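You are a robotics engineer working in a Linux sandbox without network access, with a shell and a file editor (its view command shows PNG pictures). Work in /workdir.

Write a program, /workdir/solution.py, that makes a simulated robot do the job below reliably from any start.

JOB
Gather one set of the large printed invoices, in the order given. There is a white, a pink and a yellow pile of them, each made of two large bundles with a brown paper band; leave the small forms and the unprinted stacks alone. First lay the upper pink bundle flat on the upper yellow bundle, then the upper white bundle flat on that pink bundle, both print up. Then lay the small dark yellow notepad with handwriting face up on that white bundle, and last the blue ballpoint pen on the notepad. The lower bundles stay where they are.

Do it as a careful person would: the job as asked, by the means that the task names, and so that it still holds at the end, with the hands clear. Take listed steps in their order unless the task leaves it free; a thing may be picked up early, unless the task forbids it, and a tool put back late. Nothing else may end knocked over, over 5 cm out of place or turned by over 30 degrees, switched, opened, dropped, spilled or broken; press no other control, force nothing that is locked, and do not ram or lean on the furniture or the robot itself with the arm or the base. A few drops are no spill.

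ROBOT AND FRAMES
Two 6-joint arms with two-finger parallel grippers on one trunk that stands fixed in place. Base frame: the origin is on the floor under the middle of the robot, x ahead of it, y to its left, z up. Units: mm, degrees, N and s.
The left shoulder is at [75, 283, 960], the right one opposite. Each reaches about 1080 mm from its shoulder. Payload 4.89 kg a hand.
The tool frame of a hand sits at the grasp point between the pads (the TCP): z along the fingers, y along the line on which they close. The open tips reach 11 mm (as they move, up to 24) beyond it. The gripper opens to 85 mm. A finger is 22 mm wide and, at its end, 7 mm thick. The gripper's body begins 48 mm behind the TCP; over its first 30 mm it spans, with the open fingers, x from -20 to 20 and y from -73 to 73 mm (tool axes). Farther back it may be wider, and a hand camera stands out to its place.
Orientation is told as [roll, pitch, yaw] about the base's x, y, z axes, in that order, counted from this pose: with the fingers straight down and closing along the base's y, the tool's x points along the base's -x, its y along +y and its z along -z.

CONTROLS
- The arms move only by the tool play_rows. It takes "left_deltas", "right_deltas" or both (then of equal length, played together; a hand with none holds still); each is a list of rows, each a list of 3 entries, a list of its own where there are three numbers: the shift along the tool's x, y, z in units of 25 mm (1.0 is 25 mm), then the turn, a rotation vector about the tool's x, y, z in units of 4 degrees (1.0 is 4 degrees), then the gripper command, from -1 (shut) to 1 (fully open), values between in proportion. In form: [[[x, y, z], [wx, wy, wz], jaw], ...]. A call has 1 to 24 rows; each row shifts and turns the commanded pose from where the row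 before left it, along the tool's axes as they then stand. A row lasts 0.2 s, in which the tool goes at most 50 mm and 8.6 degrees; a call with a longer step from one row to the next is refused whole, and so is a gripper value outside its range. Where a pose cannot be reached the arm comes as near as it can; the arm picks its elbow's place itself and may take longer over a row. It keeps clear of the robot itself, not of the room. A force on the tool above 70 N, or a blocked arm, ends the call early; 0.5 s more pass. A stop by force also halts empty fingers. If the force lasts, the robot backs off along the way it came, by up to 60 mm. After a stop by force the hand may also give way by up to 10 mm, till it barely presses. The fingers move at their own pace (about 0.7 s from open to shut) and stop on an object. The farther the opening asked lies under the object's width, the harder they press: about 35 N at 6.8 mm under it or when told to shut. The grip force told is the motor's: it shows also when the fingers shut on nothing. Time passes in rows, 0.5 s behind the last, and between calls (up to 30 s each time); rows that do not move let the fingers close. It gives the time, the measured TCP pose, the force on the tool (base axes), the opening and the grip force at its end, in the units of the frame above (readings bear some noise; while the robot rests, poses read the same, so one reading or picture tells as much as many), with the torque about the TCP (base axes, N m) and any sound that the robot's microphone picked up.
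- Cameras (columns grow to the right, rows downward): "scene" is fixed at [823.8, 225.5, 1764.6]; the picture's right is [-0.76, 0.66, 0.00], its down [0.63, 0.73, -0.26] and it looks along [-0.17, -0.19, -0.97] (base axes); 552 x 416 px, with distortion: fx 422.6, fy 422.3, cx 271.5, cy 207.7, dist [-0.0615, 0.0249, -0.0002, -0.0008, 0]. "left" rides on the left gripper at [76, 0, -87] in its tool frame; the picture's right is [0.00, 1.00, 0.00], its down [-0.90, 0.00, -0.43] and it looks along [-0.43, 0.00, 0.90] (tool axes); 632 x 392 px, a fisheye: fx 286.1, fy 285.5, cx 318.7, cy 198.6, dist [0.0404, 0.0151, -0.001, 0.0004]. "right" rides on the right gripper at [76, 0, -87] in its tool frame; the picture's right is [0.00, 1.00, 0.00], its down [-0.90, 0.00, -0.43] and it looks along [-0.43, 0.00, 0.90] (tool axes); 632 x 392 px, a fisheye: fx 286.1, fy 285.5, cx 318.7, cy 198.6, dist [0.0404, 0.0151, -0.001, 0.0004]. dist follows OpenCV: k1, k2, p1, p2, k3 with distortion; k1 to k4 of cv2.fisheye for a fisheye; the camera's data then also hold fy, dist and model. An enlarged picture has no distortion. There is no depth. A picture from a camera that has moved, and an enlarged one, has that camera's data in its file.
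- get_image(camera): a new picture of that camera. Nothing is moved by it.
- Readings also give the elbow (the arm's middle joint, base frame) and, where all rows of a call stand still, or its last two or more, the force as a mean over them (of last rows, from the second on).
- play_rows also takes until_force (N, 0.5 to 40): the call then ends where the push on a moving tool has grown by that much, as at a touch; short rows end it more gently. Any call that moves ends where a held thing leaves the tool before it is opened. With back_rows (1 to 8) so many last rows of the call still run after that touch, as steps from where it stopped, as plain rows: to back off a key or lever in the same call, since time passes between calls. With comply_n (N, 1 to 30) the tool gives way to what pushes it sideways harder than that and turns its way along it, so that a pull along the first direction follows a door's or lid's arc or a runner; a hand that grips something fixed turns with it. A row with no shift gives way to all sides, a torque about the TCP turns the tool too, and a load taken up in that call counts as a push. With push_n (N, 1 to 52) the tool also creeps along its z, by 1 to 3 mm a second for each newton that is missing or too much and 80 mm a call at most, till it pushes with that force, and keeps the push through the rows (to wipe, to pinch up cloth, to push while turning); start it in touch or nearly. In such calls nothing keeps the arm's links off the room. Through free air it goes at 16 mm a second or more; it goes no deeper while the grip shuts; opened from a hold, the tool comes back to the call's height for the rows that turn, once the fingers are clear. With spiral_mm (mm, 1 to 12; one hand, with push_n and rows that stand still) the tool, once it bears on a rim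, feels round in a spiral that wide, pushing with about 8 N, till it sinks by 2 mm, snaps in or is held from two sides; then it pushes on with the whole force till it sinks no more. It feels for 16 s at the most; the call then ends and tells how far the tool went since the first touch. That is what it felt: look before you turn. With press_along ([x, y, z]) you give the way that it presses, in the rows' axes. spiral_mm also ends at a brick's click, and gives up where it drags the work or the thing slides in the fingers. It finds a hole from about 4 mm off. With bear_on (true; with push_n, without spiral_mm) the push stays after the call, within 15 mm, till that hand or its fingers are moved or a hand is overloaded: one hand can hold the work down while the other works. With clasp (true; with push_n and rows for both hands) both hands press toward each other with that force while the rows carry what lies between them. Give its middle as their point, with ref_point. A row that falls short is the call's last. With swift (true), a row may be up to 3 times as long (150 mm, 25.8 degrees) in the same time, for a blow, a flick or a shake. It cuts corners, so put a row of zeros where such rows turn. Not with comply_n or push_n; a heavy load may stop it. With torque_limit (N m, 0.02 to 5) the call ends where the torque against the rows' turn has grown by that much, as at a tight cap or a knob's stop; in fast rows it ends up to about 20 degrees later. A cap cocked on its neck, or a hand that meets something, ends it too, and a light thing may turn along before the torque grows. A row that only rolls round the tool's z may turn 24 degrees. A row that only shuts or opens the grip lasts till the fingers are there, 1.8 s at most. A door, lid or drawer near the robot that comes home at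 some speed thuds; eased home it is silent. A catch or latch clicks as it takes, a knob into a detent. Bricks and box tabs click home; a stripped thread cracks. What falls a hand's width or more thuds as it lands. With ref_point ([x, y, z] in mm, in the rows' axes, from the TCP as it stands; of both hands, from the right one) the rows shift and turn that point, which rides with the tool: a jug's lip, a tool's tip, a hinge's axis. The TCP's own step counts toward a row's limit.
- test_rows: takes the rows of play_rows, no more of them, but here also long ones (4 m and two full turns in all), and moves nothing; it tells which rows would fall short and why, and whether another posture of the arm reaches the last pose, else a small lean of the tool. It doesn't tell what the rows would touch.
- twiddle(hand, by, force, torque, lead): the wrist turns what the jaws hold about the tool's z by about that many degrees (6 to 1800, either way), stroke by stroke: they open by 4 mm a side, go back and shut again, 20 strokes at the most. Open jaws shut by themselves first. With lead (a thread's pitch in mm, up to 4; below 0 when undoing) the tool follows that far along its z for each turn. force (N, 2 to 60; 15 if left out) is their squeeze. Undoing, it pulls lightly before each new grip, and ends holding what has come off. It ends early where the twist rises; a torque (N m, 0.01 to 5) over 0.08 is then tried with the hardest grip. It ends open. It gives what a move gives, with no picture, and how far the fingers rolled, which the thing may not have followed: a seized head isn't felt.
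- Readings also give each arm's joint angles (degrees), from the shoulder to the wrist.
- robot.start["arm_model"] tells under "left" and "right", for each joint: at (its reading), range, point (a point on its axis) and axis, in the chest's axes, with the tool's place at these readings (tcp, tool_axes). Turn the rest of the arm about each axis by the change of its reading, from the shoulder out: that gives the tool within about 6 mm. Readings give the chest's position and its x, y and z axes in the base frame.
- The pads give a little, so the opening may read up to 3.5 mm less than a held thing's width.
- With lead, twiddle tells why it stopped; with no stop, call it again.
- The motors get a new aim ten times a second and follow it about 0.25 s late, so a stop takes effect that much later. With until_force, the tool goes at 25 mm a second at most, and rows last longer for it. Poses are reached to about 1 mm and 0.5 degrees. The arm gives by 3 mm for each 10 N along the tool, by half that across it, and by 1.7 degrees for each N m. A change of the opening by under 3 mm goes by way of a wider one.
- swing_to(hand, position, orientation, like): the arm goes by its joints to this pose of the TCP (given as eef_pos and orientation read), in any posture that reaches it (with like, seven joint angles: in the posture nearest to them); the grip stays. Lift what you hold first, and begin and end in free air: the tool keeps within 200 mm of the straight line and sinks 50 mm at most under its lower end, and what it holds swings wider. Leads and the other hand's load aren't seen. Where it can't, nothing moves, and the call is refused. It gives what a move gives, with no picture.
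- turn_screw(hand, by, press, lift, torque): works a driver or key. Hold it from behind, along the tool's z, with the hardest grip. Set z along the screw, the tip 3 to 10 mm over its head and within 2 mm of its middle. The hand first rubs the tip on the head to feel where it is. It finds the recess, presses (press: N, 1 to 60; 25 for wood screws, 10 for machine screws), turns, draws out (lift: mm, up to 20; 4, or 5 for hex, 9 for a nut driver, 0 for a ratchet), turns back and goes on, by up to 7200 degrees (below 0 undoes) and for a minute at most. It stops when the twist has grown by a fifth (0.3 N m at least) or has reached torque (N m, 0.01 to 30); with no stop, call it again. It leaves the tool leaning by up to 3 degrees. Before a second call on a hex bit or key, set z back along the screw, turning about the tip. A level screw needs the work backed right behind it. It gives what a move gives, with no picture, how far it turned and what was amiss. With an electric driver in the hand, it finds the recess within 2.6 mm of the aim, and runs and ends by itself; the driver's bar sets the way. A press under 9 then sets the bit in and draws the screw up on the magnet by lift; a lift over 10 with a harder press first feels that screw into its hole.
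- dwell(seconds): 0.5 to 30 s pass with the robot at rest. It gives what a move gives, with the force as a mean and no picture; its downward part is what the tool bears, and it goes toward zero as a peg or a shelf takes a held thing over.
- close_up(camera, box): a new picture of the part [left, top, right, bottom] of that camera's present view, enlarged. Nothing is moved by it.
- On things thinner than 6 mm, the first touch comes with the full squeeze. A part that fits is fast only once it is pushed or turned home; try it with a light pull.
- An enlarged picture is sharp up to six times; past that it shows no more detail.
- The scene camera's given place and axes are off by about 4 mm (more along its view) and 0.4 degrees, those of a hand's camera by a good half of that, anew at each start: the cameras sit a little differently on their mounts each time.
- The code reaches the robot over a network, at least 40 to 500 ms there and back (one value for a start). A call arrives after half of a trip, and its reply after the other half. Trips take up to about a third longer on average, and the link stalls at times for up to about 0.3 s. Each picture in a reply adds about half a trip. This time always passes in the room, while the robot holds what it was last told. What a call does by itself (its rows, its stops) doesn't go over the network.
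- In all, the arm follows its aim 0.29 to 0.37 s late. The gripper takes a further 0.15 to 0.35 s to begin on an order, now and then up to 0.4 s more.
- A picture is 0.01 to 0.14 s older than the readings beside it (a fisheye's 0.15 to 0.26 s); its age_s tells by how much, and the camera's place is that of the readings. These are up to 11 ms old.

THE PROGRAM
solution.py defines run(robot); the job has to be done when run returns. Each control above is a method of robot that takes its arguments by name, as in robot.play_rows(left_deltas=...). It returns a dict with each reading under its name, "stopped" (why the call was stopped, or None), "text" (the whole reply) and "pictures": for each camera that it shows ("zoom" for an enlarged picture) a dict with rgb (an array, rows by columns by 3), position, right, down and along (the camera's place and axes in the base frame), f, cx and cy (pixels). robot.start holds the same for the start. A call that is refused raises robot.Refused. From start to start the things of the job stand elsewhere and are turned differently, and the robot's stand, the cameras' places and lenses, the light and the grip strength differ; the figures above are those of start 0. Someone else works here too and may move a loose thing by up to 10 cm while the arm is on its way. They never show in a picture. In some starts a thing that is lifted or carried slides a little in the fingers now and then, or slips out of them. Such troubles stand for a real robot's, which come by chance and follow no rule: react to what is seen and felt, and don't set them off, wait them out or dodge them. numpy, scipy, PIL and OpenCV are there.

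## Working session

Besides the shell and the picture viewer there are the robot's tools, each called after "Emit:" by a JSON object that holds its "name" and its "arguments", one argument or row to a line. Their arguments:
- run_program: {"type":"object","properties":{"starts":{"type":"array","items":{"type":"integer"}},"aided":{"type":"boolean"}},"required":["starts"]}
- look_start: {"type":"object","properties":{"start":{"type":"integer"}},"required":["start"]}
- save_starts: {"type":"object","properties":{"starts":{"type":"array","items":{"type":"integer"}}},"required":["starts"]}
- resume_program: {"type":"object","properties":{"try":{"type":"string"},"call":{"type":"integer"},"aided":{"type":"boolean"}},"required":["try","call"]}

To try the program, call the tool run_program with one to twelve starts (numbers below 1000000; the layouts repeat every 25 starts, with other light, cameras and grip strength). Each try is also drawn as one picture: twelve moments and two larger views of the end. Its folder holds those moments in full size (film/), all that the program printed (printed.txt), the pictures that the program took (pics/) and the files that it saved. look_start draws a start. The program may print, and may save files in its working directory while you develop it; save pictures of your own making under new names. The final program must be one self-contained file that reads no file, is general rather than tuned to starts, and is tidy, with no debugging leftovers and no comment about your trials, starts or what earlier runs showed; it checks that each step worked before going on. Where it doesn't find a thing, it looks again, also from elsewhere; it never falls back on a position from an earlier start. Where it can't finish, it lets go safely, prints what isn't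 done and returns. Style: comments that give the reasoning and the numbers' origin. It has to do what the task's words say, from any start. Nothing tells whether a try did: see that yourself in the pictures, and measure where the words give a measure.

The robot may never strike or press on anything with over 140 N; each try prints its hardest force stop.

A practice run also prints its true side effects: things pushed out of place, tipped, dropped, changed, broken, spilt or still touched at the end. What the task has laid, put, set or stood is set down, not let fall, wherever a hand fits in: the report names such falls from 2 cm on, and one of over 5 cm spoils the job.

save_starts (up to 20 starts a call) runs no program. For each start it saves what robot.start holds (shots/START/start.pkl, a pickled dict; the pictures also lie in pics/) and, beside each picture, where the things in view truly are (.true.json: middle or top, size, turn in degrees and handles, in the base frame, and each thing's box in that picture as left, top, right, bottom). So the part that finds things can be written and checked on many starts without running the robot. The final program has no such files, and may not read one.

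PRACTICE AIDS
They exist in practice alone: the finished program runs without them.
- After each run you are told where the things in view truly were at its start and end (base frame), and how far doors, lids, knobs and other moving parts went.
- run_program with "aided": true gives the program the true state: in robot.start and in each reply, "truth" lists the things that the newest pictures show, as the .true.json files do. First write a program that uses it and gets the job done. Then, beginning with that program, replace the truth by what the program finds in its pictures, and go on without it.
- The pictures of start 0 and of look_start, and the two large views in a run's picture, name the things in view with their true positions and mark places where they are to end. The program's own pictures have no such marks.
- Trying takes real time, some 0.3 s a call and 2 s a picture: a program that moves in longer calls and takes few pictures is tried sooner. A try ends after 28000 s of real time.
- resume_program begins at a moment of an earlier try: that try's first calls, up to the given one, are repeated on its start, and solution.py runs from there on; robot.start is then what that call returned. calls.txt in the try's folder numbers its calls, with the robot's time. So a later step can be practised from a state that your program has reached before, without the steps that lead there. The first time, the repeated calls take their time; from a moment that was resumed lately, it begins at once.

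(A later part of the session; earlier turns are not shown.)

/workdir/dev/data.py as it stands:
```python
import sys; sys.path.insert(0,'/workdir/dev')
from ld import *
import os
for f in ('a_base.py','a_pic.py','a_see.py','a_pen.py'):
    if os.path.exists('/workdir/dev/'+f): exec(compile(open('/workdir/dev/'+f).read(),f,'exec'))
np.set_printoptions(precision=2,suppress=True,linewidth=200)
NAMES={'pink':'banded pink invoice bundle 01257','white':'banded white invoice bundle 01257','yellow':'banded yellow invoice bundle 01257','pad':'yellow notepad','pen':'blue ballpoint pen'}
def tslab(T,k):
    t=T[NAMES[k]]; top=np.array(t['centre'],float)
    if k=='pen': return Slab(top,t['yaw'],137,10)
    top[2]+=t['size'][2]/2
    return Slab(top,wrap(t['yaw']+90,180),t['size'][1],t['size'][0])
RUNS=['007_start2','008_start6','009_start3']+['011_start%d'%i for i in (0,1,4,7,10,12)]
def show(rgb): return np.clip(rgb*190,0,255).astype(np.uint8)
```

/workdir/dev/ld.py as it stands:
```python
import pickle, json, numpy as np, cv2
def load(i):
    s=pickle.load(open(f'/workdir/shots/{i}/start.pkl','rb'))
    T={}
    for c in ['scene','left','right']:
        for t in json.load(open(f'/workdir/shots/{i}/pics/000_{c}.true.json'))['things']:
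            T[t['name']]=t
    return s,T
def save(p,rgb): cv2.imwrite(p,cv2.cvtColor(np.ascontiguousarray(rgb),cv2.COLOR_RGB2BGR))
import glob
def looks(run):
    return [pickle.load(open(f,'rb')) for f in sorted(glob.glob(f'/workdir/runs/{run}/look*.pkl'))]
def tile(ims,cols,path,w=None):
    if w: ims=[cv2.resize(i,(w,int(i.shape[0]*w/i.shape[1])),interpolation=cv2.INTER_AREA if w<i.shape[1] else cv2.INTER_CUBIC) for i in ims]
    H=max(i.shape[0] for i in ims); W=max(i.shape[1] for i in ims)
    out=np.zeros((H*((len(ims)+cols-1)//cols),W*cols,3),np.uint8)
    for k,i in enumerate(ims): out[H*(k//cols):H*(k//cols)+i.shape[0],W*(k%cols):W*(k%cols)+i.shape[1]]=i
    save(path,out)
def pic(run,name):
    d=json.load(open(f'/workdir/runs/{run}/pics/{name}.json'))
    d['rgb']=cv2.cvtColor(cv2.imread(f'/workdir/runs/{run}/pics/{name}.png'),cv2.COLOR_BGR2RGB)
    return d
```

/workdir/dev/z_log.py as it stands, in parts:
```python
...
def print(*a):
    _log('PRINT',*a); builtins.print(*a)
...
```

Emit:
{"name": "run_program", "arguments": {
  "starts": [31,20,18,35,9,13]
}}

```text
start 31: the program ran to its end; ended at 427 s after 190 calls; force stops 0; side effects: none; picture: runs/014_start31/film.png
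truly, at the start (base frame, mm): banded pink invoice bundle 01257 middle [646.0, 63.0, 777.0], turned -89.0 degrees; banded yellow invoice bundle 01257 middle [638.0, -213.0, 777.0], turned -96.0 degrees; banded white invoice bundle 01257 middle [652.0, 291.0, 778.0], turned -90.0 degrees; yellow notepad middle [875.0, 101.0, 842.0], turned -90.0 degrees; blue ballpoint pen middle [823.0, 212.0, 766.0], turned -106.0 degrees; banded yellow invoice bundle 01401 middle [639.0, -212.0, 766.0], turned -96.0 degrees; banded white invoice bundle 01401 middle [650.0, 290.0, 766.0], turned -90.0 degrees; banded pink invoice bundle 01401 middle [648.0, 64.0, 766.0], turned -89.0 degrees; small clear cup middle [872.0, 312.0, 778.0], turned -90.0 degrees; gathered invoice stack middle [655.0, -468.0, 784.0], turned -96.0 degrees; face-down pink sheet 01248 middle [662.0, -474.0, 793.0], its own corners [[513.0, -568.0, 793.0], [533.0, -353.0, 793.0], [811.0, -380.0, 793.0], [790.0, -595.0, 793.0]], 100% lying open; gathered invoice stack middle [648.0, -462.0, 768.0], turned -97.0 degrees; face-down yellow sheet 01249 middle [666.0, -497.0, 794.0], its own corners [[506.0, -571.0, 794.0], [554.0, -361.0, 793.0], [826.0, -423.0, 793.0], [777.0, -634.0, 792.0]], 100% lying open; face-down pink sheet 01249 middle [653.0, -503.0, 794.0], its own corners [[493.0, -577.0, 794.0], [541.0, -367.0, 794.0], [813.0, -429.0, 794.0], [764.0, -640.0, 792.0]], 100% lying open; green rag middle [956.0, 480.0, 776.0], its own corners [[857.0, 619.0, 763.0], [865.0, 346.0, 761.0], [1063.0, 366.0, 761.0], [1056.0, 609.0, 761.0]], 56% lying open; taped paper box middle [956.0, 109.0, 789.0], turned -92.0 degrees
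truly, at the end (base frame, mm): banded pink invoice bundle 01257 middle [638.0, -215.0, 788.0], turned -96.0 degrees; banded yellow invoice bundle 01257 middle [639.0, -213.0, 777.0], turned -95.0 degrees; banded white invoice bundle 01257 middle [638.0, -215.0, 800.0], turned -96.0 degrees; yellow notepad middle [640.0, -218.0, 809.0], turned -96.0 degrees; blue ballpoint pen middle [639.0, -221.0, 817.0], turned -97.0 degrees; black rag middle [560.0, -778.0, 772.0], its own corners [[491.0, -825.0, 763.0], [631.0, -821.0, 764.0], [622.0, -730.0, 761.0], [487.0, -739.0, 757.0]], 66% lying open; banded white invoice bundle 01401 middle [650.0, 290.0, 766.0], turned -90.0 degrees; blank white slip stack middle [622.0, -659.0, 776.0], turned -98.0 degrees; topmost face-down pink sheet 01250 middle [671.0, -570.0, 794.0], its own corners [[509.0, -641.0, 793.0], [562.0, -432.0, 795.0], [832.0, -499.0, 794.0], [780.0, -709.0, 790.0]], 100% lying open; face-down yellow sheet 01250 middle [670.0, -569.0, 794.0], its own corners [[509.0, -640.0, 793.0], [561.0, -431.0, 795.0], [832.0, -498.0, 794.0], [780.0, -708.0, 790.0]], 100% lying open; face-down white sheet 01250 middle [670.0, -568.0, 794.0], its own corners [[508.0, -639.0, 793.0], [561.0, -430.0, 794.0], [831.0, -497.0, 793.0], [779.0, -707.0, 789.0]], 100% lying open; red rag middle [528.0, -883.0, 770.0], its own corners [[514.0, -812.0, 762.0], [519.0, -954.0, 762.0], [548.0, -949.0, 765.0], [547.0, -817.0, 766.0]], 68% lying open; face-down white sheet 01249 middle [668.0, -530.0, 793.0], its own corners [[513.0, -615.0, 793.0], [547.0, -402.0, 793.0], [823.0, -445.0, 793.0], [789.0, -659.0, 791.0]], 100% lying open; face-down pink sheet 01249 middle [653.0, -503.0, 794.0], its own corners [[493.0, -577.0, 794.0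], [541.0, -367.0, 794.0], [813.0, -429.0, 794.0], [764.0, -640.0, 792.0]], 100% lying open; paper clip middle [673.0, -790.0, 761.0], turned -150.0 degrees; face-down yellow sheet 01249 middle [666.0, -497.0, 794.0], its own corners [[506.0, -571.0, 794.0], [554.0, -361.0, 793.0], [826.0, -423.0, 793.0], [777.0, -634.0, 792.0]], 100% lying open
The set is gathered.

start 20: the program ran to its end; ended at 377 s after 167 calls; force stops 0; side effects: none; picture: runs/014_start20/film.png
truly, at the start (base frame, mm): banded pink invoice bundle 01257 middle [696.0, 63.0, 777.0], turned -89.0 degrees; banded yellow invoice bundle 01257 middle [688.0, -213.0, 777.0], turned -96.0 degrees; banded white invoice bundle 01257 middle [702.0, 291.0, 778.0], turned -90.0 degrees; yellow notepad middle [925.0, 101.0, 842.0], turned -90.0 degrees; blue ballpoint pen middle [873.0, 212.0, 766.0], turned -106.0 degrees; banded yellow invoice bundle 01401 middle [689.0, -212.0, 766.0], turned -96.0 degrees; banded white invoice bundle 01401 middle [700.0, 290.0, 766.0], turned -90.0 degrees; face-down pink sheet 01248 middle [712.0, -474.0, 793.0], its own corners [[563.0, -568.0, 793.0], [583.0, -353.0, 793.0], [861.0, -380.0, 793.0], [840.0, -595.0, 793.0]], 100% lying open; gathered invoice stack middle [705.0, -468.0, 784.0], turned -96.0 degrees; gathered invoice stack middle [698.0, -462.0, 768.0], turned -97.0 degrees; face-down yellow sheet 01249 middle [716.0, -497.0, 794.0], its own corners [[556.0, -571.0, 794.0], [604.0, -361.0, 793.0], [876.0, -423.0, 793.0], [827.0, -634.0, 792.0]], 100% lying open; face-down pink sheet 01249 middle [703.0, -503.0, 794.0], its own corners [[543.0, -577.0, 794.0], [591.0, -367.0, 794.0], [863.0, -429.0, 794.0], [814.0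, -640.0, 792.0]], 100% lying open; face-down white sheet 01249 middle [718.0, -530.0, 793.0], its own corners [[563.0, -615.0, 793.0], [597.0, -402.0, 793.0], [873.0, -445.0, 793.0], [839.0, -659.0, 791.0]], 100% lying open; face-down white sheet 01250 middle [720.0, -568.0, 794.0], its own corners [[558.0, -639.0, 793.0], [611.0, -430.0, 794.0], [881.0, -497.0, 793.0], [829.0, -707.0, 789.0]], 100% lying open; face-down yellow sheet 01250 middle [720.0, -569.0, 794.0], its own corners [[559.0, -640.0, 793.0], [611.0, -431.0, 795.0], [882.0, -498.0, 794.0], [830.0, -708.0, 790.0]], 100% lying open; topmost face-down pink sheet 01250 middle [721.0, -570.0, 794.0], its own corners [[559.0, -641.0, 793.0], [612.0, -432.0, 795.0], [882.0, -499.0, 794.0], [830.0, -709.0, 790.0]], 100% lying open
truly, at the end (base frame, mm): banded pink invoice bundle 01257 middle [688.0, -215.0, 788.0], turned -96.0 degrees; banded yellow invoice bundle 01257 middle [689.0, -213.0, 777.0], turned -95.0 degrees; banded white invoice bundle 01257 middle [686.0, -216.0, 800.0], turned -97.0 degrees; yellow notepad middle [688.0, -218.0, 809.0], turned -97.0 degrees; blue ballpoint pen middle [686.0, -217.0, 817.0], turned -97.0 degrees; black rag middle [610.0, -778.0, 772.0], its own corners [[541.0, -825.0, 763.0], [681.0, -821.0, 764.0], [672.0, -730.0, 761.0], [537.0, -739.0, 757.0]], 66% lying open; banded white invoice bundle 01401 middle [700.0, 290.0, 766.0], turned -90.0 degrees; blank white slip stack middle [672.0, -659.0, 776.0], turned -98.0 degrees; red rag middle [578.0, -883.0, 770.0], its own corners [[564.0, -812.0, 762.0], [569.0, -954.0, 762.0], [598.0, -949.0, 765.0], [597.0, -817.0, 766.0]], 68% lying open; topmost face-down pink sheet 01250 middle [721.0, -570.0, 794.0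], its own corners [[559.0, -641.0, 793.0], [612.0, -432.0, 795.0], [882.0, -499.0, 794.0], [830.0, -709.0, 790.0]], 100% lying open; face-down yellow sheet 01250 middle [720.0, -569.0, 794.0], its own corners [[559.0, -640.0, 793.0], [611.0, -431.0, 795.0], [882.0, -498.0, 794.0], [830.0, -708.0, 790.0]], 100% lying open; face-down white sheet 01250 middle [720.0, -568.0, 794.0], its own corners [[558.0, -639.0, 793.0], [611.0, -430.0, 794.0], [881.0, -497.0, 793.0], [829.0, -707.0, 789.0]], 100% lying open; face-down white sheet 01249 middle [718.0, -530.0, 793.0], its own corners [[563.0, -615.0, 793.0], [597.0, -402.0, 793.0], [873.0, -445.0, 793.0], [839.0, -659.0, 791.0]], 100% lying open; face-down pink sheet 01249 middle [703.0, -503.0, 794.0], its own corners [[543.0, -577.0, 794.0], [591.0, -367.0, 794.0], [863.0, -429.0, 794.0], [814.0, -640.0, 792.0]], 100% lying open; paper clip middle [723.0, -790.0, 761.0], turned -150.0 degrees; flowered rag middle [652.0, -897.0, 759.0], its own corners [[613.0, -813.0, 767.0], [608.0, -946.0, 707.0], [685.0, -944.0, 698.0], [686.0, -813.0, 763.0]], 55% lying open
the notepad lies where no finger can get under it
The set is gathered.

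start 18: the program ran to its end; ended at 401 s after 180 calls; force stops 0; side effects: none; picture: runs/014_start18/film.png
truly, at the start (base frame, mm): banded pink invoice bundle 01257 middle [696.0, 63.0, 777.0], turned -89.0 degrees; banded yellow invoice bundle 01257 middle [688.0, -213.0, 777.0], turned -96.0 degrees; banded white invoice bundle 01257 middle [702.0, 291.0, 778.0], turned -90.0 degrees; yellow notepad middle [925.0, 101.0, 842.0], turned -90.0 degrees; blue ballpoint pen middle [873.0, 212.0, 766.0], turned -106.0 degrees; banded white invoice bundle 01401 middle [700.0, 290.0, 766.0], turned -90.0 degrees; banded yellow invoice bundle 01401 middle [689.0, -212.0, 766.0], turned -96.0 degrees; banded pink invoice bundle 01401 middle [698.0, 64.0, 766.0], turned -89.0 degrees
truly, at the end (base frame, mm): banded pink invoice bundle 01257 middle [689.0, -214.0, 788.0], turned -96.0 degrees; banded yellow invoice bundle 01257 middle [689.0, -213.0, 777.0], turned -95.0 degrees; banded white invoice bundle 01257 middle [690.0, -215.0, 800.0], turned -96.0 degrees; yellow notepad middle [691.0, -217.0, 809.0], turned -95.0 degrees; blue ballpoint pen middle [692.0, -220.0, 817.0], turned -96.0 degrees; black rag middle [610.0, -778.0, 772.0], its own corners [[541.0, -825.0, 763.0], [681.0, -821.0, 764.0], [672.0, -730.0, 761.0], [537.0, -739.0, 757.0]], 66% lying open; banded white invoice bundle 01401 middle [700.0, 290.0, 766.0], turned -90.0 degrees; blank white slip stack middle [672.0, -659.0, 776.0], turned -98.0 degrees; red rag middle [578.0, -883.0, 770.0], its own corners [[564.0, -812.0, 762.0], [569.0, -954.0, 762.0], [598.0, -949.0, 765.0], [597.0, -817.0, 766.0]], 68% lying open; topmost face-down pink sheet 01250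 middle [721.0, -570.0, 794.0], its own corners [[559.0, -641.0, 793.0], [612.0, -432.0, 795.0], [882.0, -499.0, 794.0], [830.0, -709.0, 790.0]], 100% lying open; face-down yellow sheet 01250 middle [720.0, -569.0, 794.0], its own corners [[559.0, -640.0, 793.0], [611.0, -431.0, 795.0], [882.0, -498.0, 794.0], [830.0, -708.0, 790.0]], 100% lying open; face-down white sheet 01250 middle [720.0, -568.0, 794.0], its own corners [[558.0, -639.0, 793.0], [611.0, -430.0, 794.0], [881.0, -497.0, 793.0], [829.0, -707.0, 789.0]], 100% lying open; face-down white sheet 01249 middle [718.0, -530.0, 793.0], its own corners [[563.0, -615.0, 793.0], [597.0, -402.0, 793.0], [873.0, -445.0, 793.0], [839.0, -659.0, 791.0]], 100% lying open; face-down pink sheet 01249 middle [703.0, -503.0, 794.0], its own corners [[543.0, -577.0, 794.0], [591.0, -367.0, 794.0], [863.0, -429.0, 794.0], [814.0, -640.0, 792.0]], 100% lying open; paper clip middle [723.0, -790.0, 761.0], turned -150.0 degrees; flowered rag middle [652.0, -897.0, 759.0], its own corners [[613.0, -813.0, 767.0], [608.0, -946.0, 707.0], [685.0, -944.0, 698.0], [686.0, -813.0, 763.0]], 55% lying open
the fingers do not get down to the pen
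The set is gathered.

start 35: the program ran to its end; ended at 400 s after 169 calls; force stops 0; side effects: none; picture: runs/014_start35/film.png
truly, at the start (base frame, mm): banded pink invoice bundle 01257 middle [746.0, 63.0, 777.0], turned -88.0 degrees; banded yellow invoice bundle 01257 middle [738.0, -213.0, 777.0], turned -95.0 degrees; banded white invoice bundle 01257 middle [752.0, 291.0, 778.0], turned -90.0 degrees; yellow notepad middle [975.0, 101.0, 842.0], turned -90.0 degrees; blue ballpoint pen middle [923.0, 213.0, 766.0], turned -105.0 degrees; banded yellow invoice bundle 01401 middle [739.0, -212.0, 766.0], turned -96.0 degrees; banded white invoice bundle 01401 middle [750.0, 290.0, 766.0], turned -90.0 degrees; banded pink invoice bundle 01401 middle [747.0, 64.0, 766.0], turned -88.0 degrees; small clear cup middle [972.0, 312.0, 778.0], turned -90.0 degrees; gathered invoice stack middle [755.0, -468.0, 784.0], turned -95.0 degrees; gathered invoice stack middle [748.0, -462.0, 768.0], turned -96.0 degrees; face-down pink sheet 01248 middle [762.0, -474.0, 793.0], its own corners [[613.0, -568.0, 793.0], [633.0, -353.0, 793.0], [911.0, -380.0, 793.0], [891.0, -595.0, 793.0]], 100% lying open; face-down yellow sheet 01249 middle [766.0, -497.0, 794.0], its own corners [[606.0, -571.0, 794.0], [654.0, -360.0, 793.0], [926.0, -423.0, 793.0], [878.0, -634.0, 792.0]], 100% lying open; face-down pink sheet 01249 middle [753.0, -503.0, 794.0], its own corners [[593.0, -577.0, 794.0], [641.0, -366.0, 794.0], [913.0, -429.0, 794.0], [865.0, -640.0, 792.0]], 100% lying open; grey card box lid middle [1048.0, -44.0, 809.0], turned -91.0 degrees
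truly, at the end (base frame, mm): banded pink invoice bundle 01257 middle [738.0, -213.0, 788.0], turned -95.0 degrees; banded yellow invoice bundle 01257 middle [739.0, -213.0, 777.0], turned -95.0 degrees; banded white invoice bundle 01257 middle [737.0, -214.0, 800.0], turned -96.0 degrees; yellow notepad middle [737.0, -217.0, 809.0], turned -97.0 degrees; blue ballpoint pen middle [733.0, -216.0, 817.0], turned -98.0 degrees; black rag middle [660.0, -778.0, 772.0], its own corners [[591.0, -825.0, 763.0], [731.0, -820.0, 764.0], [722.0, -730.0, 761.0], [587.0, -739.0, 757.0]], 66% lying open; banded white invoice bundle 01401 middle [750.0, 290.0, 766.0], turned -90.0 degrees; blank white slip stack middle [722.0, -659.0, 776.0], turned -98.0 degrees; red rag middle [628.0, -883.0, 770.0], its own corners [[614.0, -812.0, 762.0], [620.0, -954.0, 762.0], [649.0, -949.0, 765.0], [647.0, -817.0, 766.0]], 68% lying open; topmost face-down pink sheet 01250 middle [771.0, -570.0, 794.0], its own corners [[610.0, -641.0, 793.0], [662.0, -431.0, 795.0], [932.0, -499.0, 794.0], [880.0, -708.0, 790.0]], 100% lying open; face-down yellow sheet 01250 middle [771.0, -569.0, 794.0], its own corners [[609.0, -640.0, 793.0], [661.0, -430.0, 795.0], [932.0, -498.0, 794.0], [880.0, -707.0, 790.0]], 100% lying open; face-down white sheet 01250 middle [770.0, -568.0, 794.0], its own corners [[609.0, -639.0, 793.0], [661.0, -429.0, 794.0], [931.0, -497.0, 793.0], [879.0, -706.0, 789.0]], 100% lying open
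The set is gathered.

start 9: the program ran to its end; ended at 575 s after 233 calls; force stops 0; side effects: none; picture: runs/014_start9/film.png
truly, at the start (base frame, mm): banded pink invoice bundle 01257 middle [696.0, 13.0, 777.0], turned -89.0 degrees; banded yellow invoice bundle 01257 middle [688.0, -263.0, 777.0], turned -96.0 degrees; banded white invoice bundle 01257 middle [702.0, 241.0, 778.0], turned -90.0 degrees; yellow notepad middle [925.0, 51.0, 842.0], turned -90.0 degrees; blue ballpoint pen middle [927.0, 184.0, 766.0], turned 178.0 degrees; banded yellow invoice bundle 01401 middle [689.0, -262.0, 766.0], turned -96.0 degrees; banded pink invoice bundle 01401 middle [698.0, 14.0, 766.0], turned -89.0 degrees; banded white invoice bundle 01401 middle [700.0, 240.0, 766.0], turned -90.0 degrees; gathered invoice stack middle [705.0, -518.0, 784.0], turned -96.0 degrees; gathered invoice stack middle [698.0, -512.0, 768.0], turned -97.0 degrees; face-down pink sheet 01248 middle [712.0, -524.0, 793.0], its own corners [[563.0, -618.0, 793.0], [583.0, -403.0, 793.0], [861.0, -430.0, 793.0], [840.0, -645.0, 793.0]], 100% lying open; face-down pink sheet 01249 middle [703.0, -553.0, 794.0], its own corners [[543.0, -627.0, 794.0], [591.0, -417.0, 794.0], [863.0, -479.0, 794.0], [814.0, -690.0, 792.0]], 100% lying open; face-down yellow sheet 01249 middle [716.0, -547.0, 794.0], its own corners [[556.0, -621.0, 794.0], [604.0, -411.0, 793.0], [876.0, -473.0, 793.0], [827.0, -684.0, 792.0]], 100% lying open
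truly, at the end (base frame, mm): banded pink invoice bundle 01257 middle [690.0, -262.0, 788.0], turned -95.0 degrees; banded yellow invoice bundle 01257 middle [689.0, -263.0, 777.0], turned -95.0 degrees; banded white invoice bundle 01257 middle [691.0, -262.0, 800.0], turned -95.0 degrees; yellow notepad middle [692.0, -262.0, 809.0], turned -95.0 degrees; blue ballpoint pen middle [931.0, 183.0, 766.0], turned -176.0 degrees; blank white slip stack middle [672.0, -709.0, 776.0], turned -98.0 degrees; black rag middle [610.0, -828.0, 772.0], its own corners [[540.0, -875.0, 763.0], [681.0, -871.0, 764.0], [672.0, -780.0, 761.0], [537.0, -789.0, 757.0]], 66% lying open; banded white invoice bundle 01401 middle [700.0, 240.0, 766.0], turned -90.0 degrees; topmost face-down pink sheet 01250 middle [721.0, -620.0, 794.0], its own corners [[559.0, -691.0, 793.0], [612.0, -482.0, 795.0], [882.0, -549.0, 794.0], [830.0, -759.0, 790.0]], 100% lying open; face-down yellow sheet 01250 middle [720.0, -619.0, 794.0], its own corners [[559.0, -690.0, 793.0], [611.0, -481.0, 795.0], [882.0, -548.0, 794.0], [830.0, -758.0, 790.0]], 100% lying open; face-down white sheet 01250 middle [720.0, -618.0, 794.0], its own corners [[558.0, -689.0, 793.0], [611.0, -480.0, 794.0], [881.0, -547.0, 793.0], [829.0, -757.0, 789.0]], 100% lying open; face-down pink sheet 01249 middle [703.0, -553.0, 794.0], its own corners [[543.0, -627.0, 794.0], [591.0, -417.0, 794.0], [863.0, -479.0, 794.0], [814.0, -690.0, 792.0]], 100% lying open; face-down white sheet 01249 middle [718.0, -580.0, 793.0], its own corners [[563.0, -665.0, 793.0], [597.0, -452.0, 793.0], [873.0, -495.0, 793.0], [839.0, -709.0, 791.0]], 100% lying open; face-down yellow sheet 01249 middle [716.0, -547.0, 794.0], its own corners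 [[556.0, -621.0, 794.0], [604.0, -411.0, 793.0], [876.0, -473.0, 793.0], [827.0, -684.0, 792.0]], 100% lying open; face-down pink sheet 01248 middle [712.0, -524.0, 793.0], its own corners [[563.0, -618.0, 793.0], [583.0, -403.0, 793.0], [861.0, -430.0, 793.0], [840.0, -645.0, 793.0]], 100% lying open; red rag middle [578.0, -933.0, 770.0], its own corners [[564.0, -862.0, 762.0], [569.0, -1004.0, 762.0], [598.0, -999.0, 765.0], [596.0, -867.0, 766.0]], 68% lying open
the pen is not in the hand
the fingers do not get down to the pen
the fingers do not get down to the pen
the fingers do not get down to the pen
the fingers do not get down to the pen
Stopped: no success in 5 attempts. Not done: pen on notepad

start 13: the program ran to its end; ended at 381 s after 163 calls; force stops 0; side effects: none; picture: runs/014_start13/film.png
truly, at the start (base frame, mm): banded pink invoice bundle 01257 middle [696.0, 63.0, 777.0], turned -89.0 degrees; banded yellow invoice bundle 01257 middle [688.0, -213.0, 777.0], turned -96.0 degrees; banded white invoice bundle 01257 middle [702.0, 291.0, 778.0], turned -90.0 degrees; yellow notepad middle [925.0, 101.0, 842.0], turned -90.0 degrees; blue ballpoint pen middle [873.0, 212.0, 766.0], turned -106.0 degrees; banded yellow invoice bundle 01401 middle [689.0, -212.0, 766.0], turned -96.0 degrees; banded white invoice bundle 01401 middle [700.0, 290.0, 766.0], turned -90.0 degrees; banded pink invoice bundle 01401 middle [698.0, 64.0, 766.0], turned -89.0 degrees; gathered invoice stack middle [705.0, -468.0, 784.0], turned -96.0 degrees; face-down pink sheet 01248 middle [712.0, -474.0, 793.0], its own corners [[563.0, -568.0, 793.0], [583.0, -353.0, 793.0], [861.0, -380.0, 793.0], [840.0, -595.0, 793.0]], 100%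 lying open
truly, at the end (base frame, mm): banded pink invoice bundle 01257 middle [688.0, -215.0, 788.0], turned -95.0 degrees; banded yellow invoice bundle 01257 middle [689.0, -213.0, 777.0], turned -95.0 degrees; banded white invoice bundle 01257 middle [688.0, -216.0, 800.0], turned -95.0 degrees; yellow notepad middle [691.0, -217.0, 809.0], turned -96.0 degrees; blue ballpoint pen middle [689.0, -217.0, 817.0], turned -96.0 degrees; black rag middle [610.0, -778.0, 772.0], its own corners [[541.0, -825.0, 763.0], [681.0, -821.0, 764.0], [672.0, -730.0, 761.0], [537.0, -739.0, 757.0]], 66% lying open; banded white invoice bundle 01401 middle [700.0, 290.0, 766.0], turned -90.0 degrees; blank white slip stack middle [672.0, -659.0, 776.0], turned -98.0 degrees; red rag middle [578.0, -883.0, 770.0], its own corners [[564.0, -812.0, 762.0], [569.0, -954.0, 762.0], [598.0, -949.0, 765.0], [597.0, -817.0, 766.0]], 68% lying open; topmost face-down pink sheet 01250 middle [721.0, -570.0, 794.0], its own corners [[559.0, -641.0, 793.0], [612.0, -432.0, 795.0], [882.0, -499.0, 794.0], [830.0, -709.0, 790.0]], 100% lying open; face-down yellow sheet 01250 middle [720.0, -569.0, 794.0], its own corners [[559.0, -640.0, 793.0], [611.0, -431.0, 795.0], [882.0, -498.0, 794.0], [830.0, -708.0, 790.0]], 100% lying open; face-down white sheet 01250 middle [720.0, -568.0, 794.0], its own corners [[558.0, -639.0, 793.0], [611.0, -430.0, 794.0], [881.0, -497.0, 793.0], [829.0, -707.0, 789.0]], 100% lying open; face-down white sheet 01249 middle [718.0, -530.0, 793.0], its own corners [[563.0, -615.0, 793.0], [597.0, -402.0, 793.0], [873.0, -445.0, 793.0], [839.0, -659.0, 791.0]], 100% lying open; face-down pink sheet 01249 middle [703.0, -503.0, 794.0], its own corners [[543.0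, -577.0, 794.0], [591.0, -367.0, 794.0], [863.0, -429.0, 794.0], [814.0, -640.0, 792.0]], 100% lying open; paper clip middle [723.0, -790.0, 761.0], turned -150.0 degrees; flowered rag middle [652.0, -897.0, 759.0], its own corners [[613.0, -813.0, 767.0], [608.0, -946.0, 707.0], [685.0, -944.0, 698.0], [686.0, -813.0, 763.0]], 55% lying open
The set is gathered.
```

```bash
cd /workdir; grep -v '    fit' runs/014_start9/log.txt | awk '$1>=290' | cut -c1-175 | grep -v withdraw; echo; grep -v '    fit' runs/014_start18/log.txt | awk '$1>=290 && $1<385' | cut -c1-175| grep -v withdraw; echo; grep -h sameness runs/014*/log.txt | awk '{printf "%s ",$3}'; grep -B12 -A6 'PRINT the note' runs/014_start20/log.txt | cut -c1-120
```

```text
294 feel ([846.3  -5.9 842.1], 6.0, z[0.97, -0.23, -0.0]) -> False left p[845.5  -6.9 843. ] F[0.6 0.  0.5] M[0.01, 0.01, -0.05] w24.7
296 feel ([854.4  -7.8 842.1], 6.0, z[0.97, -0.23, -0.0]) -> False left p[853.   -9.1 843.6] F[-0.5 -0.7 -0.7] M[0.04, -0.01, 0.03] w24.7
298 set_jaws (0.0) -> 6.1 left p[853.2  -9.  843.4] F[0.3 0.3 0.6] M[0.01, 0.05, 0.0] w6.1
298 check_hold (left, notepad) -> None left p[853.2  -9.  843.4] F[0.3 0.3 0.6] M[0.01, 0.05, 0.0] w6.1
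312 check_hold (left, notepad) -> None left p[ 514.1 -246.6  817.9] F[ 0.2 -0.4 -0.3] M[0.0, 0.06, -0.04] w6.1
315 feel ([ 514.6 -246.   795.2], 5.0) -> True left p[ 514.7 -246.1  808.4] F[-0.7 -0.5  0.2] M[-0.05, 0.0, 0.01] w6.1
317 set_jaws (30.0) -> 30.0 left p[ 514.4 -245.1  808.4] F[-0.8  0.9  0.7] M[-0.01, 0.0, 0.02] w30.0
328 carry (notepad, S([904.6  -6.5 845.1] 1.5), 40.7, S([ 687.5 -260.5  806.2] -4.8)) -> None 
330 spot (, notepad, [ 564.8 -250.4  811.4], 190) -> S([ 565.7 -249.3  814.4] -4.5) 
338 feel ([ 580.6 -250.5  811.1], 3.0) -> True right p[ 582.1 -249.3  832.3] F[0.1 0.5 1.6] M[-0.01, -0.02, -0.03] w50.3
338 sameness 0.58 S([ 565.7 -249.3  811.6] -4.5)
344 rub ([ 704.4 -261.9  832.3], z[0.0, 0.0, -1.0], 6) -> None right p[ 704.7 -260.8  832.2] F[-1.9  1.7  6.3] M[-0.01, -0.03, -0.02] w50.7
349 spot (, notepad, [ 687.5 -260.5  811.6], 190) -> S([ 690.1 -259.9  811.6] -4.5) 
349 slide (notepad, S([ 565.7 -249.3  814.4] -4.5), S([ 687.5 -260.5  806.2] -4.8)) -> S([ 690.1 -259.9  811.6] -4.5) 
349 slide_home (notepad, S([ 565.7 -249.3  814.4] -4.5), S([ 687.5 -260.5  806.2] -4.8)) -> None 
353 spot (, pen, [780.   0. 800.], 600) -> S([936.6 182.4 765.8] -3.0) 
361 spot (, pen, [936.6 182.4 765.8], 190) -> S([924.8 185.6 765.8] 0.0) 
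379 spot (, pen, [924.8 185.6 765.8], 190) -> S([926.2 183.  765.8] -2.0) 
383 spot (, pen, [926.2 183.  765.8], 30) -> S([929.5 184.4 765.8] -2.0) 
391 spot (, pen, [926.2 183.  765.8], 30) -> S([924.9 186.3 765.8] -2.0) 
391 inspect_pen () -> (S([926.9 184.5 765.8] -2.0), ) 
391 plan_pen_grip (S([926.9 184.5 765.8] -2.0), , S([ 690.1 -259.9  811.6] -4.5), 888.1) -> (([865.  189.1 788.1], z[0.57, -0.11, -0.81]), ([ 695.  -198.2  837.8], z[-0.05, -0
391 crowding 0.74
404 feel ([865.  189.1 783.1], 3.0) -> True left p[864.4 188.9 787.5] F[0.3 0.3 0.2] M[0.01, -0.03, 0.0] w20.0
405 STOPPED stopped in row 4 (left hand): the held thing left the tool; the commanded pose is now the measured one left p[863.9 188.7 788.3] F[-0.5 -1.1  0.7] M[0.02, 0.05, 0.
left_eef_pos: [863.9, 188.7, 788.3]
left_orientation: [-7.2, -34.6, 2.0]
left_force: [-0.5, -1.1, 0.7]
left_mean force: [-1.15, -0.08, 2.19]
left_moment: [0.02, 0.05, 0.0]
left_grip_width: 0.0
left_grasp_force: 19.4
left_joint angles: [6.1, 52.7, 0.0, 84.8, 172.7, 87.5, 6.7]
left_elbow:
405 set_jaws (0.0) -> 0.0 left p[863.9 188.7 788.3] F[-0.5 -1.1  0.7] M[0.02, 0.05, 0.0] w0.0
405 check_hold (left, pen) !! the pen is not in the hand
405 PRINT the pen is not in the hand
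408 set_jaws (30.0) -> 30.3 left p[864.  188.7 788.3] F[-0.5 -0.7 -0.5] M[-0.01, 0.03, 0.03] w30.3
422 spot (, pen, [926.2 183.  765.8], 190) -> S([931.9 182.8 765.8] 3.0) 
424 spot (, pen, [931.9 182.8 765.8], 190) -> S([931.2 182.7 765.8] 3.0) 
429 spot (, pen, [931.2 182.7 765.8], 30) -> S([934.4 183.7 765.8] 4.0) 
437 spot (, pen, [931.2 182.7 765.8], 30) -> S([930.3 185.9 765.8] 4.0) 
437 inspect_pen () -> (S([932.  184.1 765.8] 3.7), ) 
437 plan_pen_grip (S([932.  184.1 765.8] 3.7), , S([ 690.1 -259.9  811.6] -4.5), 888.1) -> (([870.3 177.8 788.1], z[0.57, 0.12, -0.81]), ([ 695.  -198.2  837.8], z[-0.05, -0.5
437 crowding 1.72
448 feel ([870.3 177.8 783.1], 3.0) -> True left p[871.1 177.7 832.7] F[-0.7  1.2  0.9] M[0.0, 0.0, 0.02] w20.4
448 PRINT the fingers do not get down to the pen
461 spot (, pen, [931.2 182.7 765.8], 190) -> S([931.2 182.7 765.8] 3.0) 
464 spot (, pen, [931.2 182.7 765.8], 190) -> S([931.2 182.7 765.8] 3.0) 
468 spot (, pen, [931.2 182.7 765.8], 30) -> S([934.4 183.7 765.8] 4.0) 
476 spot (, pen, [931.2 182.7 765.8], 30) -> S([930.3 185.9 765.8] 4.0) 
476 inspect_pen () -> (S([932.  184.1 765.8] 3.7), ) 
476 plan_pen_grip (S([932.  184.1 765.8] 3.7), , S([ 690.1 -259.9  811.6] -4.5), 888.1) -> (([911.5 187.6 788.6], z[0.19, -0.19, -0.96]), ([ 691.7 -239.8  837.5], z[-0.01, -0.
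476 crowding 2.06
487 feel ([911.5 187.6 783.6], 3.0) -> True left p[912.5 187.5 832. ] F[-0.8 -1.   0.9] M[-0.01, 0.02, 0.01] w20.4
487 PRINT the fingers do not get down to the pen
500 spot (, pen, [931.2 182.7 765.8], 190) -> S([931.2 182.7 765.8] 4.0) 
502 spot (, pen, [931.2 182.7 765.8], 190) -> S([931.2 182.7 765.8] 4.0) 
507 spot (, pen, [931.2 182.7 765.8], 30) -> S([934.4 183.7 765.8] 4.0) 
515 spot (, pen, [931.2 182.7 765.8], 30) -> S([930.3 185.9 765.8] 4.0) 
515 inspect_pen () -> (S([932.  184.1 765.8] 4.0), ) 
515 plan_pen_grip (S([932.  184.1 765.8] 4.0), , S([ 690.1 -259.9  811.6] -4.5), 888.1) -> (([893.8 186.4 789. ], z[0.58, -0.13, -0.8]), ([ 693.1 -222.1  837.8], z[-0.05, -0.5
515 crowding 1.86
526 feel ([893.8 186.4 784. ], 3.0) -> True left p[894.1 185.3 832.2] F[-0.1 -0.2  1. ] M[0.0, -0.01, 0.02] w20.3
526 PRINT the fingers do not get down to the pen
539 spot (, pen, [931.2 182.7 765.8], 190) -> S([931.2 182.7 765.8] 4.0) 
541 spot (, pen, [931.2 182.7 765.8], 190) -> S([931.2 182.7 765.8] 3.0) 
546 spot (, pen, [931.2 182.7 765.8], 30) -> S([934.4 183.7 765.8] 4.0) 
554 spot (, pen, [931.2 182.7 765.8], 30) -> S([930.3 185.9 765.8] 4.0) 
554 inspect_pen () -> (S([932.  184.1 765.8] 3.7), ) 
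554 plan_pen_grip (S([932.  184.1 765.8] 3.7), , S([ 690.1 -259.9  811.6] -4.5), 888.1) -> (([870.  182.5 788.1], z[0.58, -0.05, -0.81]), ([ 695.  -198.2  837.8], z[-0.05, -0.
554 crowding 2.00
565 feel ([870.  182.5 783.1], 3.0) -> True left p[869.  182.8 826.4] F[-2.2  0.7 -1.3] M[0.02, 0.04, -0.05] w19.2
565 PRINT the fingers do not get down to the pen
575 PRINT Stopped: no success in 5 attempts. Not done: pen on notepad

296 spot (, pen, [780.   0. 800.], 600) -> S([872.1 223.1 765.8] 74.0) 
302 spot (, pen, [872.1 223.1 765.8], 190) -> S([875.2 211.2 765.8] 74.0) 
305 spot (, pen, [875.2 211.2 765.8], 190) -> S([875.4 211.9 765.8] 74.0) 
309 spot (, pen, [875.4 211.9 765.8], 30) -> S([873.8 215.6 765.8] 74.0) 
316 spot (, pen, [875.4 211.9 765.8], 30) -> S([871.9 208.8 765.8] 74.0) 
316 inspect_pen () -> (S([873.7 212.1 765.8] 74.0), ) 
316 plan_pen_grip (S([873.7 212.1 765.8] 74.0), , S([ 691.3 -220.2  811.5] -5.4), 888.2) -> (([884.3 248.9 787.1], z[-0.07, -0.25, -0.97]), ([ 694.9 -182.1  837.8], z[-0.02, -
316 crowding 0.09
330 feel ([884.3 248.9 782.1], 3.0) -> True left p[884.4 248.1 795.6] F[ 0.3 -0.8  1.1] M[-0.01, 0.0, -0.01] w19.6
330 PRINT the fingers do not get down to the pen
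342 spot (, pen, [875.4 211.9 765.8], 190) -> S([873.3 242.8 765.8] 75.0) 
344 spot (, pen, [873.3 242.8 765.8], 190) -> S([872.3 241.6 765.8] 75.0) 
348 spot (, pen, [872.3 241.6 765.8], 30) -> S([870.  245.5 765.8] 75.0) 
355 spot (, pen, [872.3 241.6 765.8], 30) -> S([869.7 239.  765.8] 75.0) 
355 inspect_pen () -> (S([870.7 242.1 765.8] 75.0), ) 
355 plan_pen_grip (S([870.7 242.1 765.8] 75.0), , S([ 691.3 -220.2  811.5] -5.4), 888.2) -> (([883.6 290.5 786. ], z[-0.02, -0.08, -1.0]), ([ 696.  -170.3  836.6], z[-0.01, -0
355 crowding 0.08
368 feel ([883.6 290.5 781. ], 3.0) -> True left p[883.8 289.1 785.3] F[-0.1 -0.3  1. ] M[-0.02, 0.03, 0.01] w20.5
370 set_jaws (0.0) -> 9.7 left p[883.8 289.1 785.5] F[-0.6 -0.9  0.4] M[0.03, -0.02, 0.0] w9.7
370 check_hold (left, pen) -> None left p[883.8 289.1 785.5] F[-0.6 -0.9  0.4] M[0.03, -0.02, 0.0] w9.7
381 check_hold (left, pen) -> None left p[ 696.4 -170.6  846.2] F[ 0.4 -0.3  0. ] M[-0.02, -0.02, -0.03] w9.7
383 feel ([ 696.  -170.3  828.6], 2.5) -> True left p[ 696.8 -171.3  836.9] F[0.7 0.5 0.9] M[-0.01, -0.05, 0.0] w9.7

0.85 0.74 0.62 0.68 0.70 0.55 0.84 0.63 0.63 0.72 0.71 0.57 0.81 0.77 0.54 0.63 0.68 0.58 0.86 0.77 0.64 0.73 0.67 0.59 0.85 0.61 0.55 0.71 0.32 0.41 0.54 0.85 0.64 0.79 0.68 0.32 0.59 0.58 196     fit notepad 0.23 S([984.3 -45.6 805. ] -88.2)
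196     fit notepad 0.10 S([980.8  48.1 798. ] 81.9)
196 spot (, notepad, [780.   0. 800.], 600) -> None 
196     fit notepad 0.35 S([927.1 106.  782. ] 0.3)
196     fit notepad 0.23 S([984.3 -45.6 805. ] -88.2)
196     fit notepad 0.10 S([980.8  48.1 798. ] 81.9)
204     fit notepad 0.49 S([930.6 107.3 818. ] 0.0)
204     fit notepad 0.23 S([967.4 -71.2 773. ] 14.1)
204 spot (, notepad, [927.1 106.  782. ], 190) -> S([930.6 107.3 818. ] 0.0) 
204     fit blank stack 0.25 S([1040.5   68.6  812. ] 1.5)
204 support_of (notepad, S([930.6 107.3 818. ] 0.0)) !! the notepad lies where no finger can get under it
204 slide_out (notepad, S([930.6 107.3 818. ] 0.0)) !! the notepad lies where no finger can get under it
204 PRINT the notepad lies where no finger can get under it
214 withdraw () -> None 
218     fit notepad 0.66 S([923.3 100.5 847. ] 0.3)
218     fit notepad 0.17 S([972.5 -60.1 803. ] 26.1)
218 spot (, notepad, [930.6 107.3 818. ], 190) -> S([923.3 100.5 847. ] 0.3) 
218     fit blank stack 0.41 S([1001.4   49.4  841. ] 1.2)
218 support_of (notepad, S([923.3 100.5 847. ] 0.3)) -> S([1001.4   49.4  841. ] 1.2) 
```

```bash
cd /workdir/dev; python - <<'E'
from data import *
for i in range(25):
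    s,T=load(i); p=tslab(T,'pen'); n=tslab(T,'pad'); sh=n.top[:2]-[925,51]
    print(i,sh.round(0),(p.top[:2]-sh).round(0),round(p.yaw), end=' | ')
    if i%3==2: print()
s,T=load(9); print(T[NAMES['pen']])
for i in range(40):
    for k,t in load(i)[1].items():
        if 'box' in k or 'cup' in k:
            if i in (31,35,9): print(i,k,t.get('centre'),t.get('size'),t.get('yaw'))
tile([pic('014_start9',n)['rgb'] for n in sorted(f[:-4] for f in os.listdir('/workdir/runs/014_start9/pics') if f.endswith('left.png'))[1:5]],2,'/tmp/a.png')
E
```

```text
0 [0. 0.] [877. 245.] -85 | 1 [0. 0.] [935. 219.] -2 | 2 [-50. -50.] [929. 186.] 1 | 
3 [ 0. 50.] [860. 177.] -90 | 4 [  0. -50.] [936. 201.] -8 | 5 [0. 0.] [943. 213.] -3 | 
6 [-50.  50.] [873. 162.] -106 | 7 [ 50. -50.] [925. 184.] -180 | 8 [50.  0.] [873. 256.] -90 | 
9 [0. 0.] [927. 184.] 178 | 10 [50. 50.] [873. 162.] -106 | 11 [50.  0.] [873. 163.] -105 | 
12 [  0. -50.] [873. 163.] -105 | 13 [ 0. 50.] [873. 162.] -106 | 14 [0. 0.] [873. 162.] -106 | 
15 [50. 50.] [873. 162.] -106 | 16 [50.  0.] [873. 162.] -106 | 17 [  0. -50.] [873. 162.] -106 | 
18 [ 0. 50.] [873. 162.] -106 | 19 [0. 0.] [873. 162.] -106 | 20 [ 0. 50.] [873. 162.] -106 | 
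21 [0. 0.] [873. 162.] -106 | 22 [ 0. 50.] [873. 162.] -106 | 23 [0. 0.] [873. 162.] -106 | 
24 [0. 0.] [873. 162.] -106 | {'name': 'blue ballpoint pen', 'centre': [927.0, 184.0, 766.0], 'size': [137.0, 10.0, 12.0], 'yaw': 178.0, 'tilt': 0, 'foot_top_z': [760.0, 772.0]}
31 small clear cup [872.0, 312.0, 778.0] [46.0, 45.0, 35.0] -90.0
31 taped paper box [956.0, 109.0, 789.0] [202.0, 245.0, 58.0] -92.0
35 small clear cup [972.0, 312.0, 778.0] [46.0, 45.0, 35.0] -90.0
35 grey card box lid [1048.0, -44.0, 809.0] [93.0, 235.0, 13.0] -91.0
```

View /tmp/a.png

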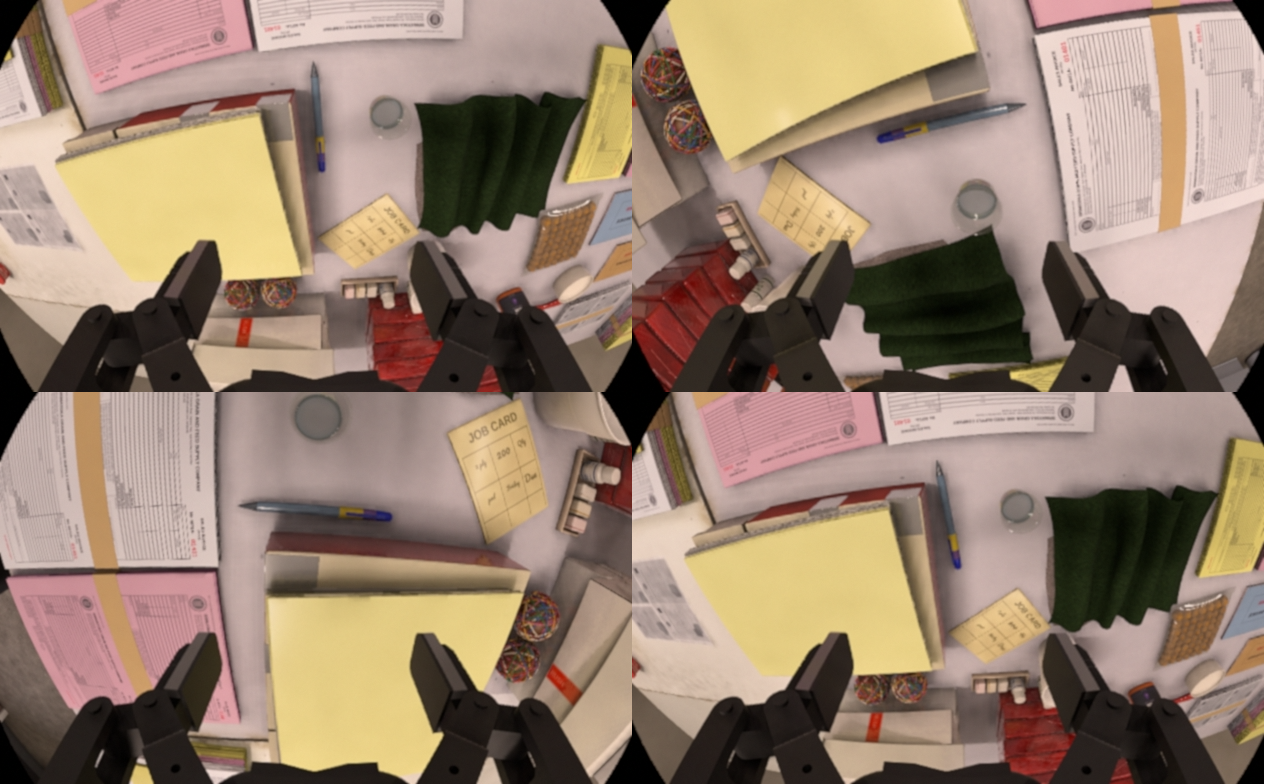

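```bash
cd /workdir; awk '$0 ~ /3[4-9][0-9]\./' runs/014_start9/calls.txt | cut -c1-100 | head -24; grep -E 'slide_out|slide \(' runs/014_start9/log.txt | cut -c1-170; grep support_of runs/014_start9/log.txt | tail -1
```

```text
138 344.1 s play_rows
139 346.0 s play_rows
140 348.6 s play_rows
141 348.9 s get_image
142 352.8 s play_rows
143 353.1 s get_image
144 361.2 s play_rows
145 361.5 s get_image
146 364.1 s play_rows
147 368.6 s swing_to
148 374.2 s play_rows
149 378.6 s play_rows
150 378.8 s get_image
151 383.2 s play_rows
152 383.4 s get_image
153 389.5 s play_rows
154 390.7 s play_rows
155 391.0 s get_image
156 392.9 s test_rows
157 396.9 s play_rows
158 398.3 s play_rows
60 slide (pink bundle, S([693.9  14.2 785. ] 1.5), S([614.9  12.1 785. ] 1.5)) -> S([615.4  13.1 783.5] 1.5) 
60 slide_out (pink bundle, S([693.9  14.2 785. ] 1.5)) -> (S([615.4  13.1 783.5] 1.5), 77.5) 
128 slide (pink bundle, S([ 622.6 -258.3  794. ] -5.7), S([ 685.4 -261.1  786. ] -5.4)) -> S([ 686.5 -260.   794.6] -5.1) 
153 slide (white bundle, S([700.  239.8 784. ] 0.3), S([621.5 239.4 784. ] 0.3)) -> S([622.5 239.3 784.2] 0.3) 
153 slide_out (white bundle, S([700.  239.8 784. ] 0.3)) -> (S([622.5 239.3 784.2] 0.3), 77.0) 
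224 slide (white bundle, S([ 622.3 -251.9  805.2] -4.8), S([ 686.5 -260.   794.6] -5.1)) -> S([ 687.5 -260.5  806.2] -4.8) 
257 slide (notepad, S([920.   51.7 847. ] 0.0), S([901.6  51.3 841. ] 1.2)) -> S([936.1  -5.2 845.1] 1.2) 
276 slide (notepad, S([936.1  -5.2 845.1] 1.2), S([905.3  -6.2 839.1] 1.8)) -> S([904.6  -6.5 845.1] 1.5) 
276 slide_out (notepad, S([920.   51.7 847. ] 0.0)) -> (S([904.6  -6.5 845.1] 1.5), 40.7) 
349 slide (notepad, S([ 565.7 -249.3  814.4] -4.5), S([ 687.5 -260.5  806.2] -4.8)) -> S([ 690.1 -259.9  811.6] -4.5) 
276 support_of (notepad, S([904.6  -6.5 845.1] 1.5)) -> S([999.2   1.5 839.1] 1.8) 
```

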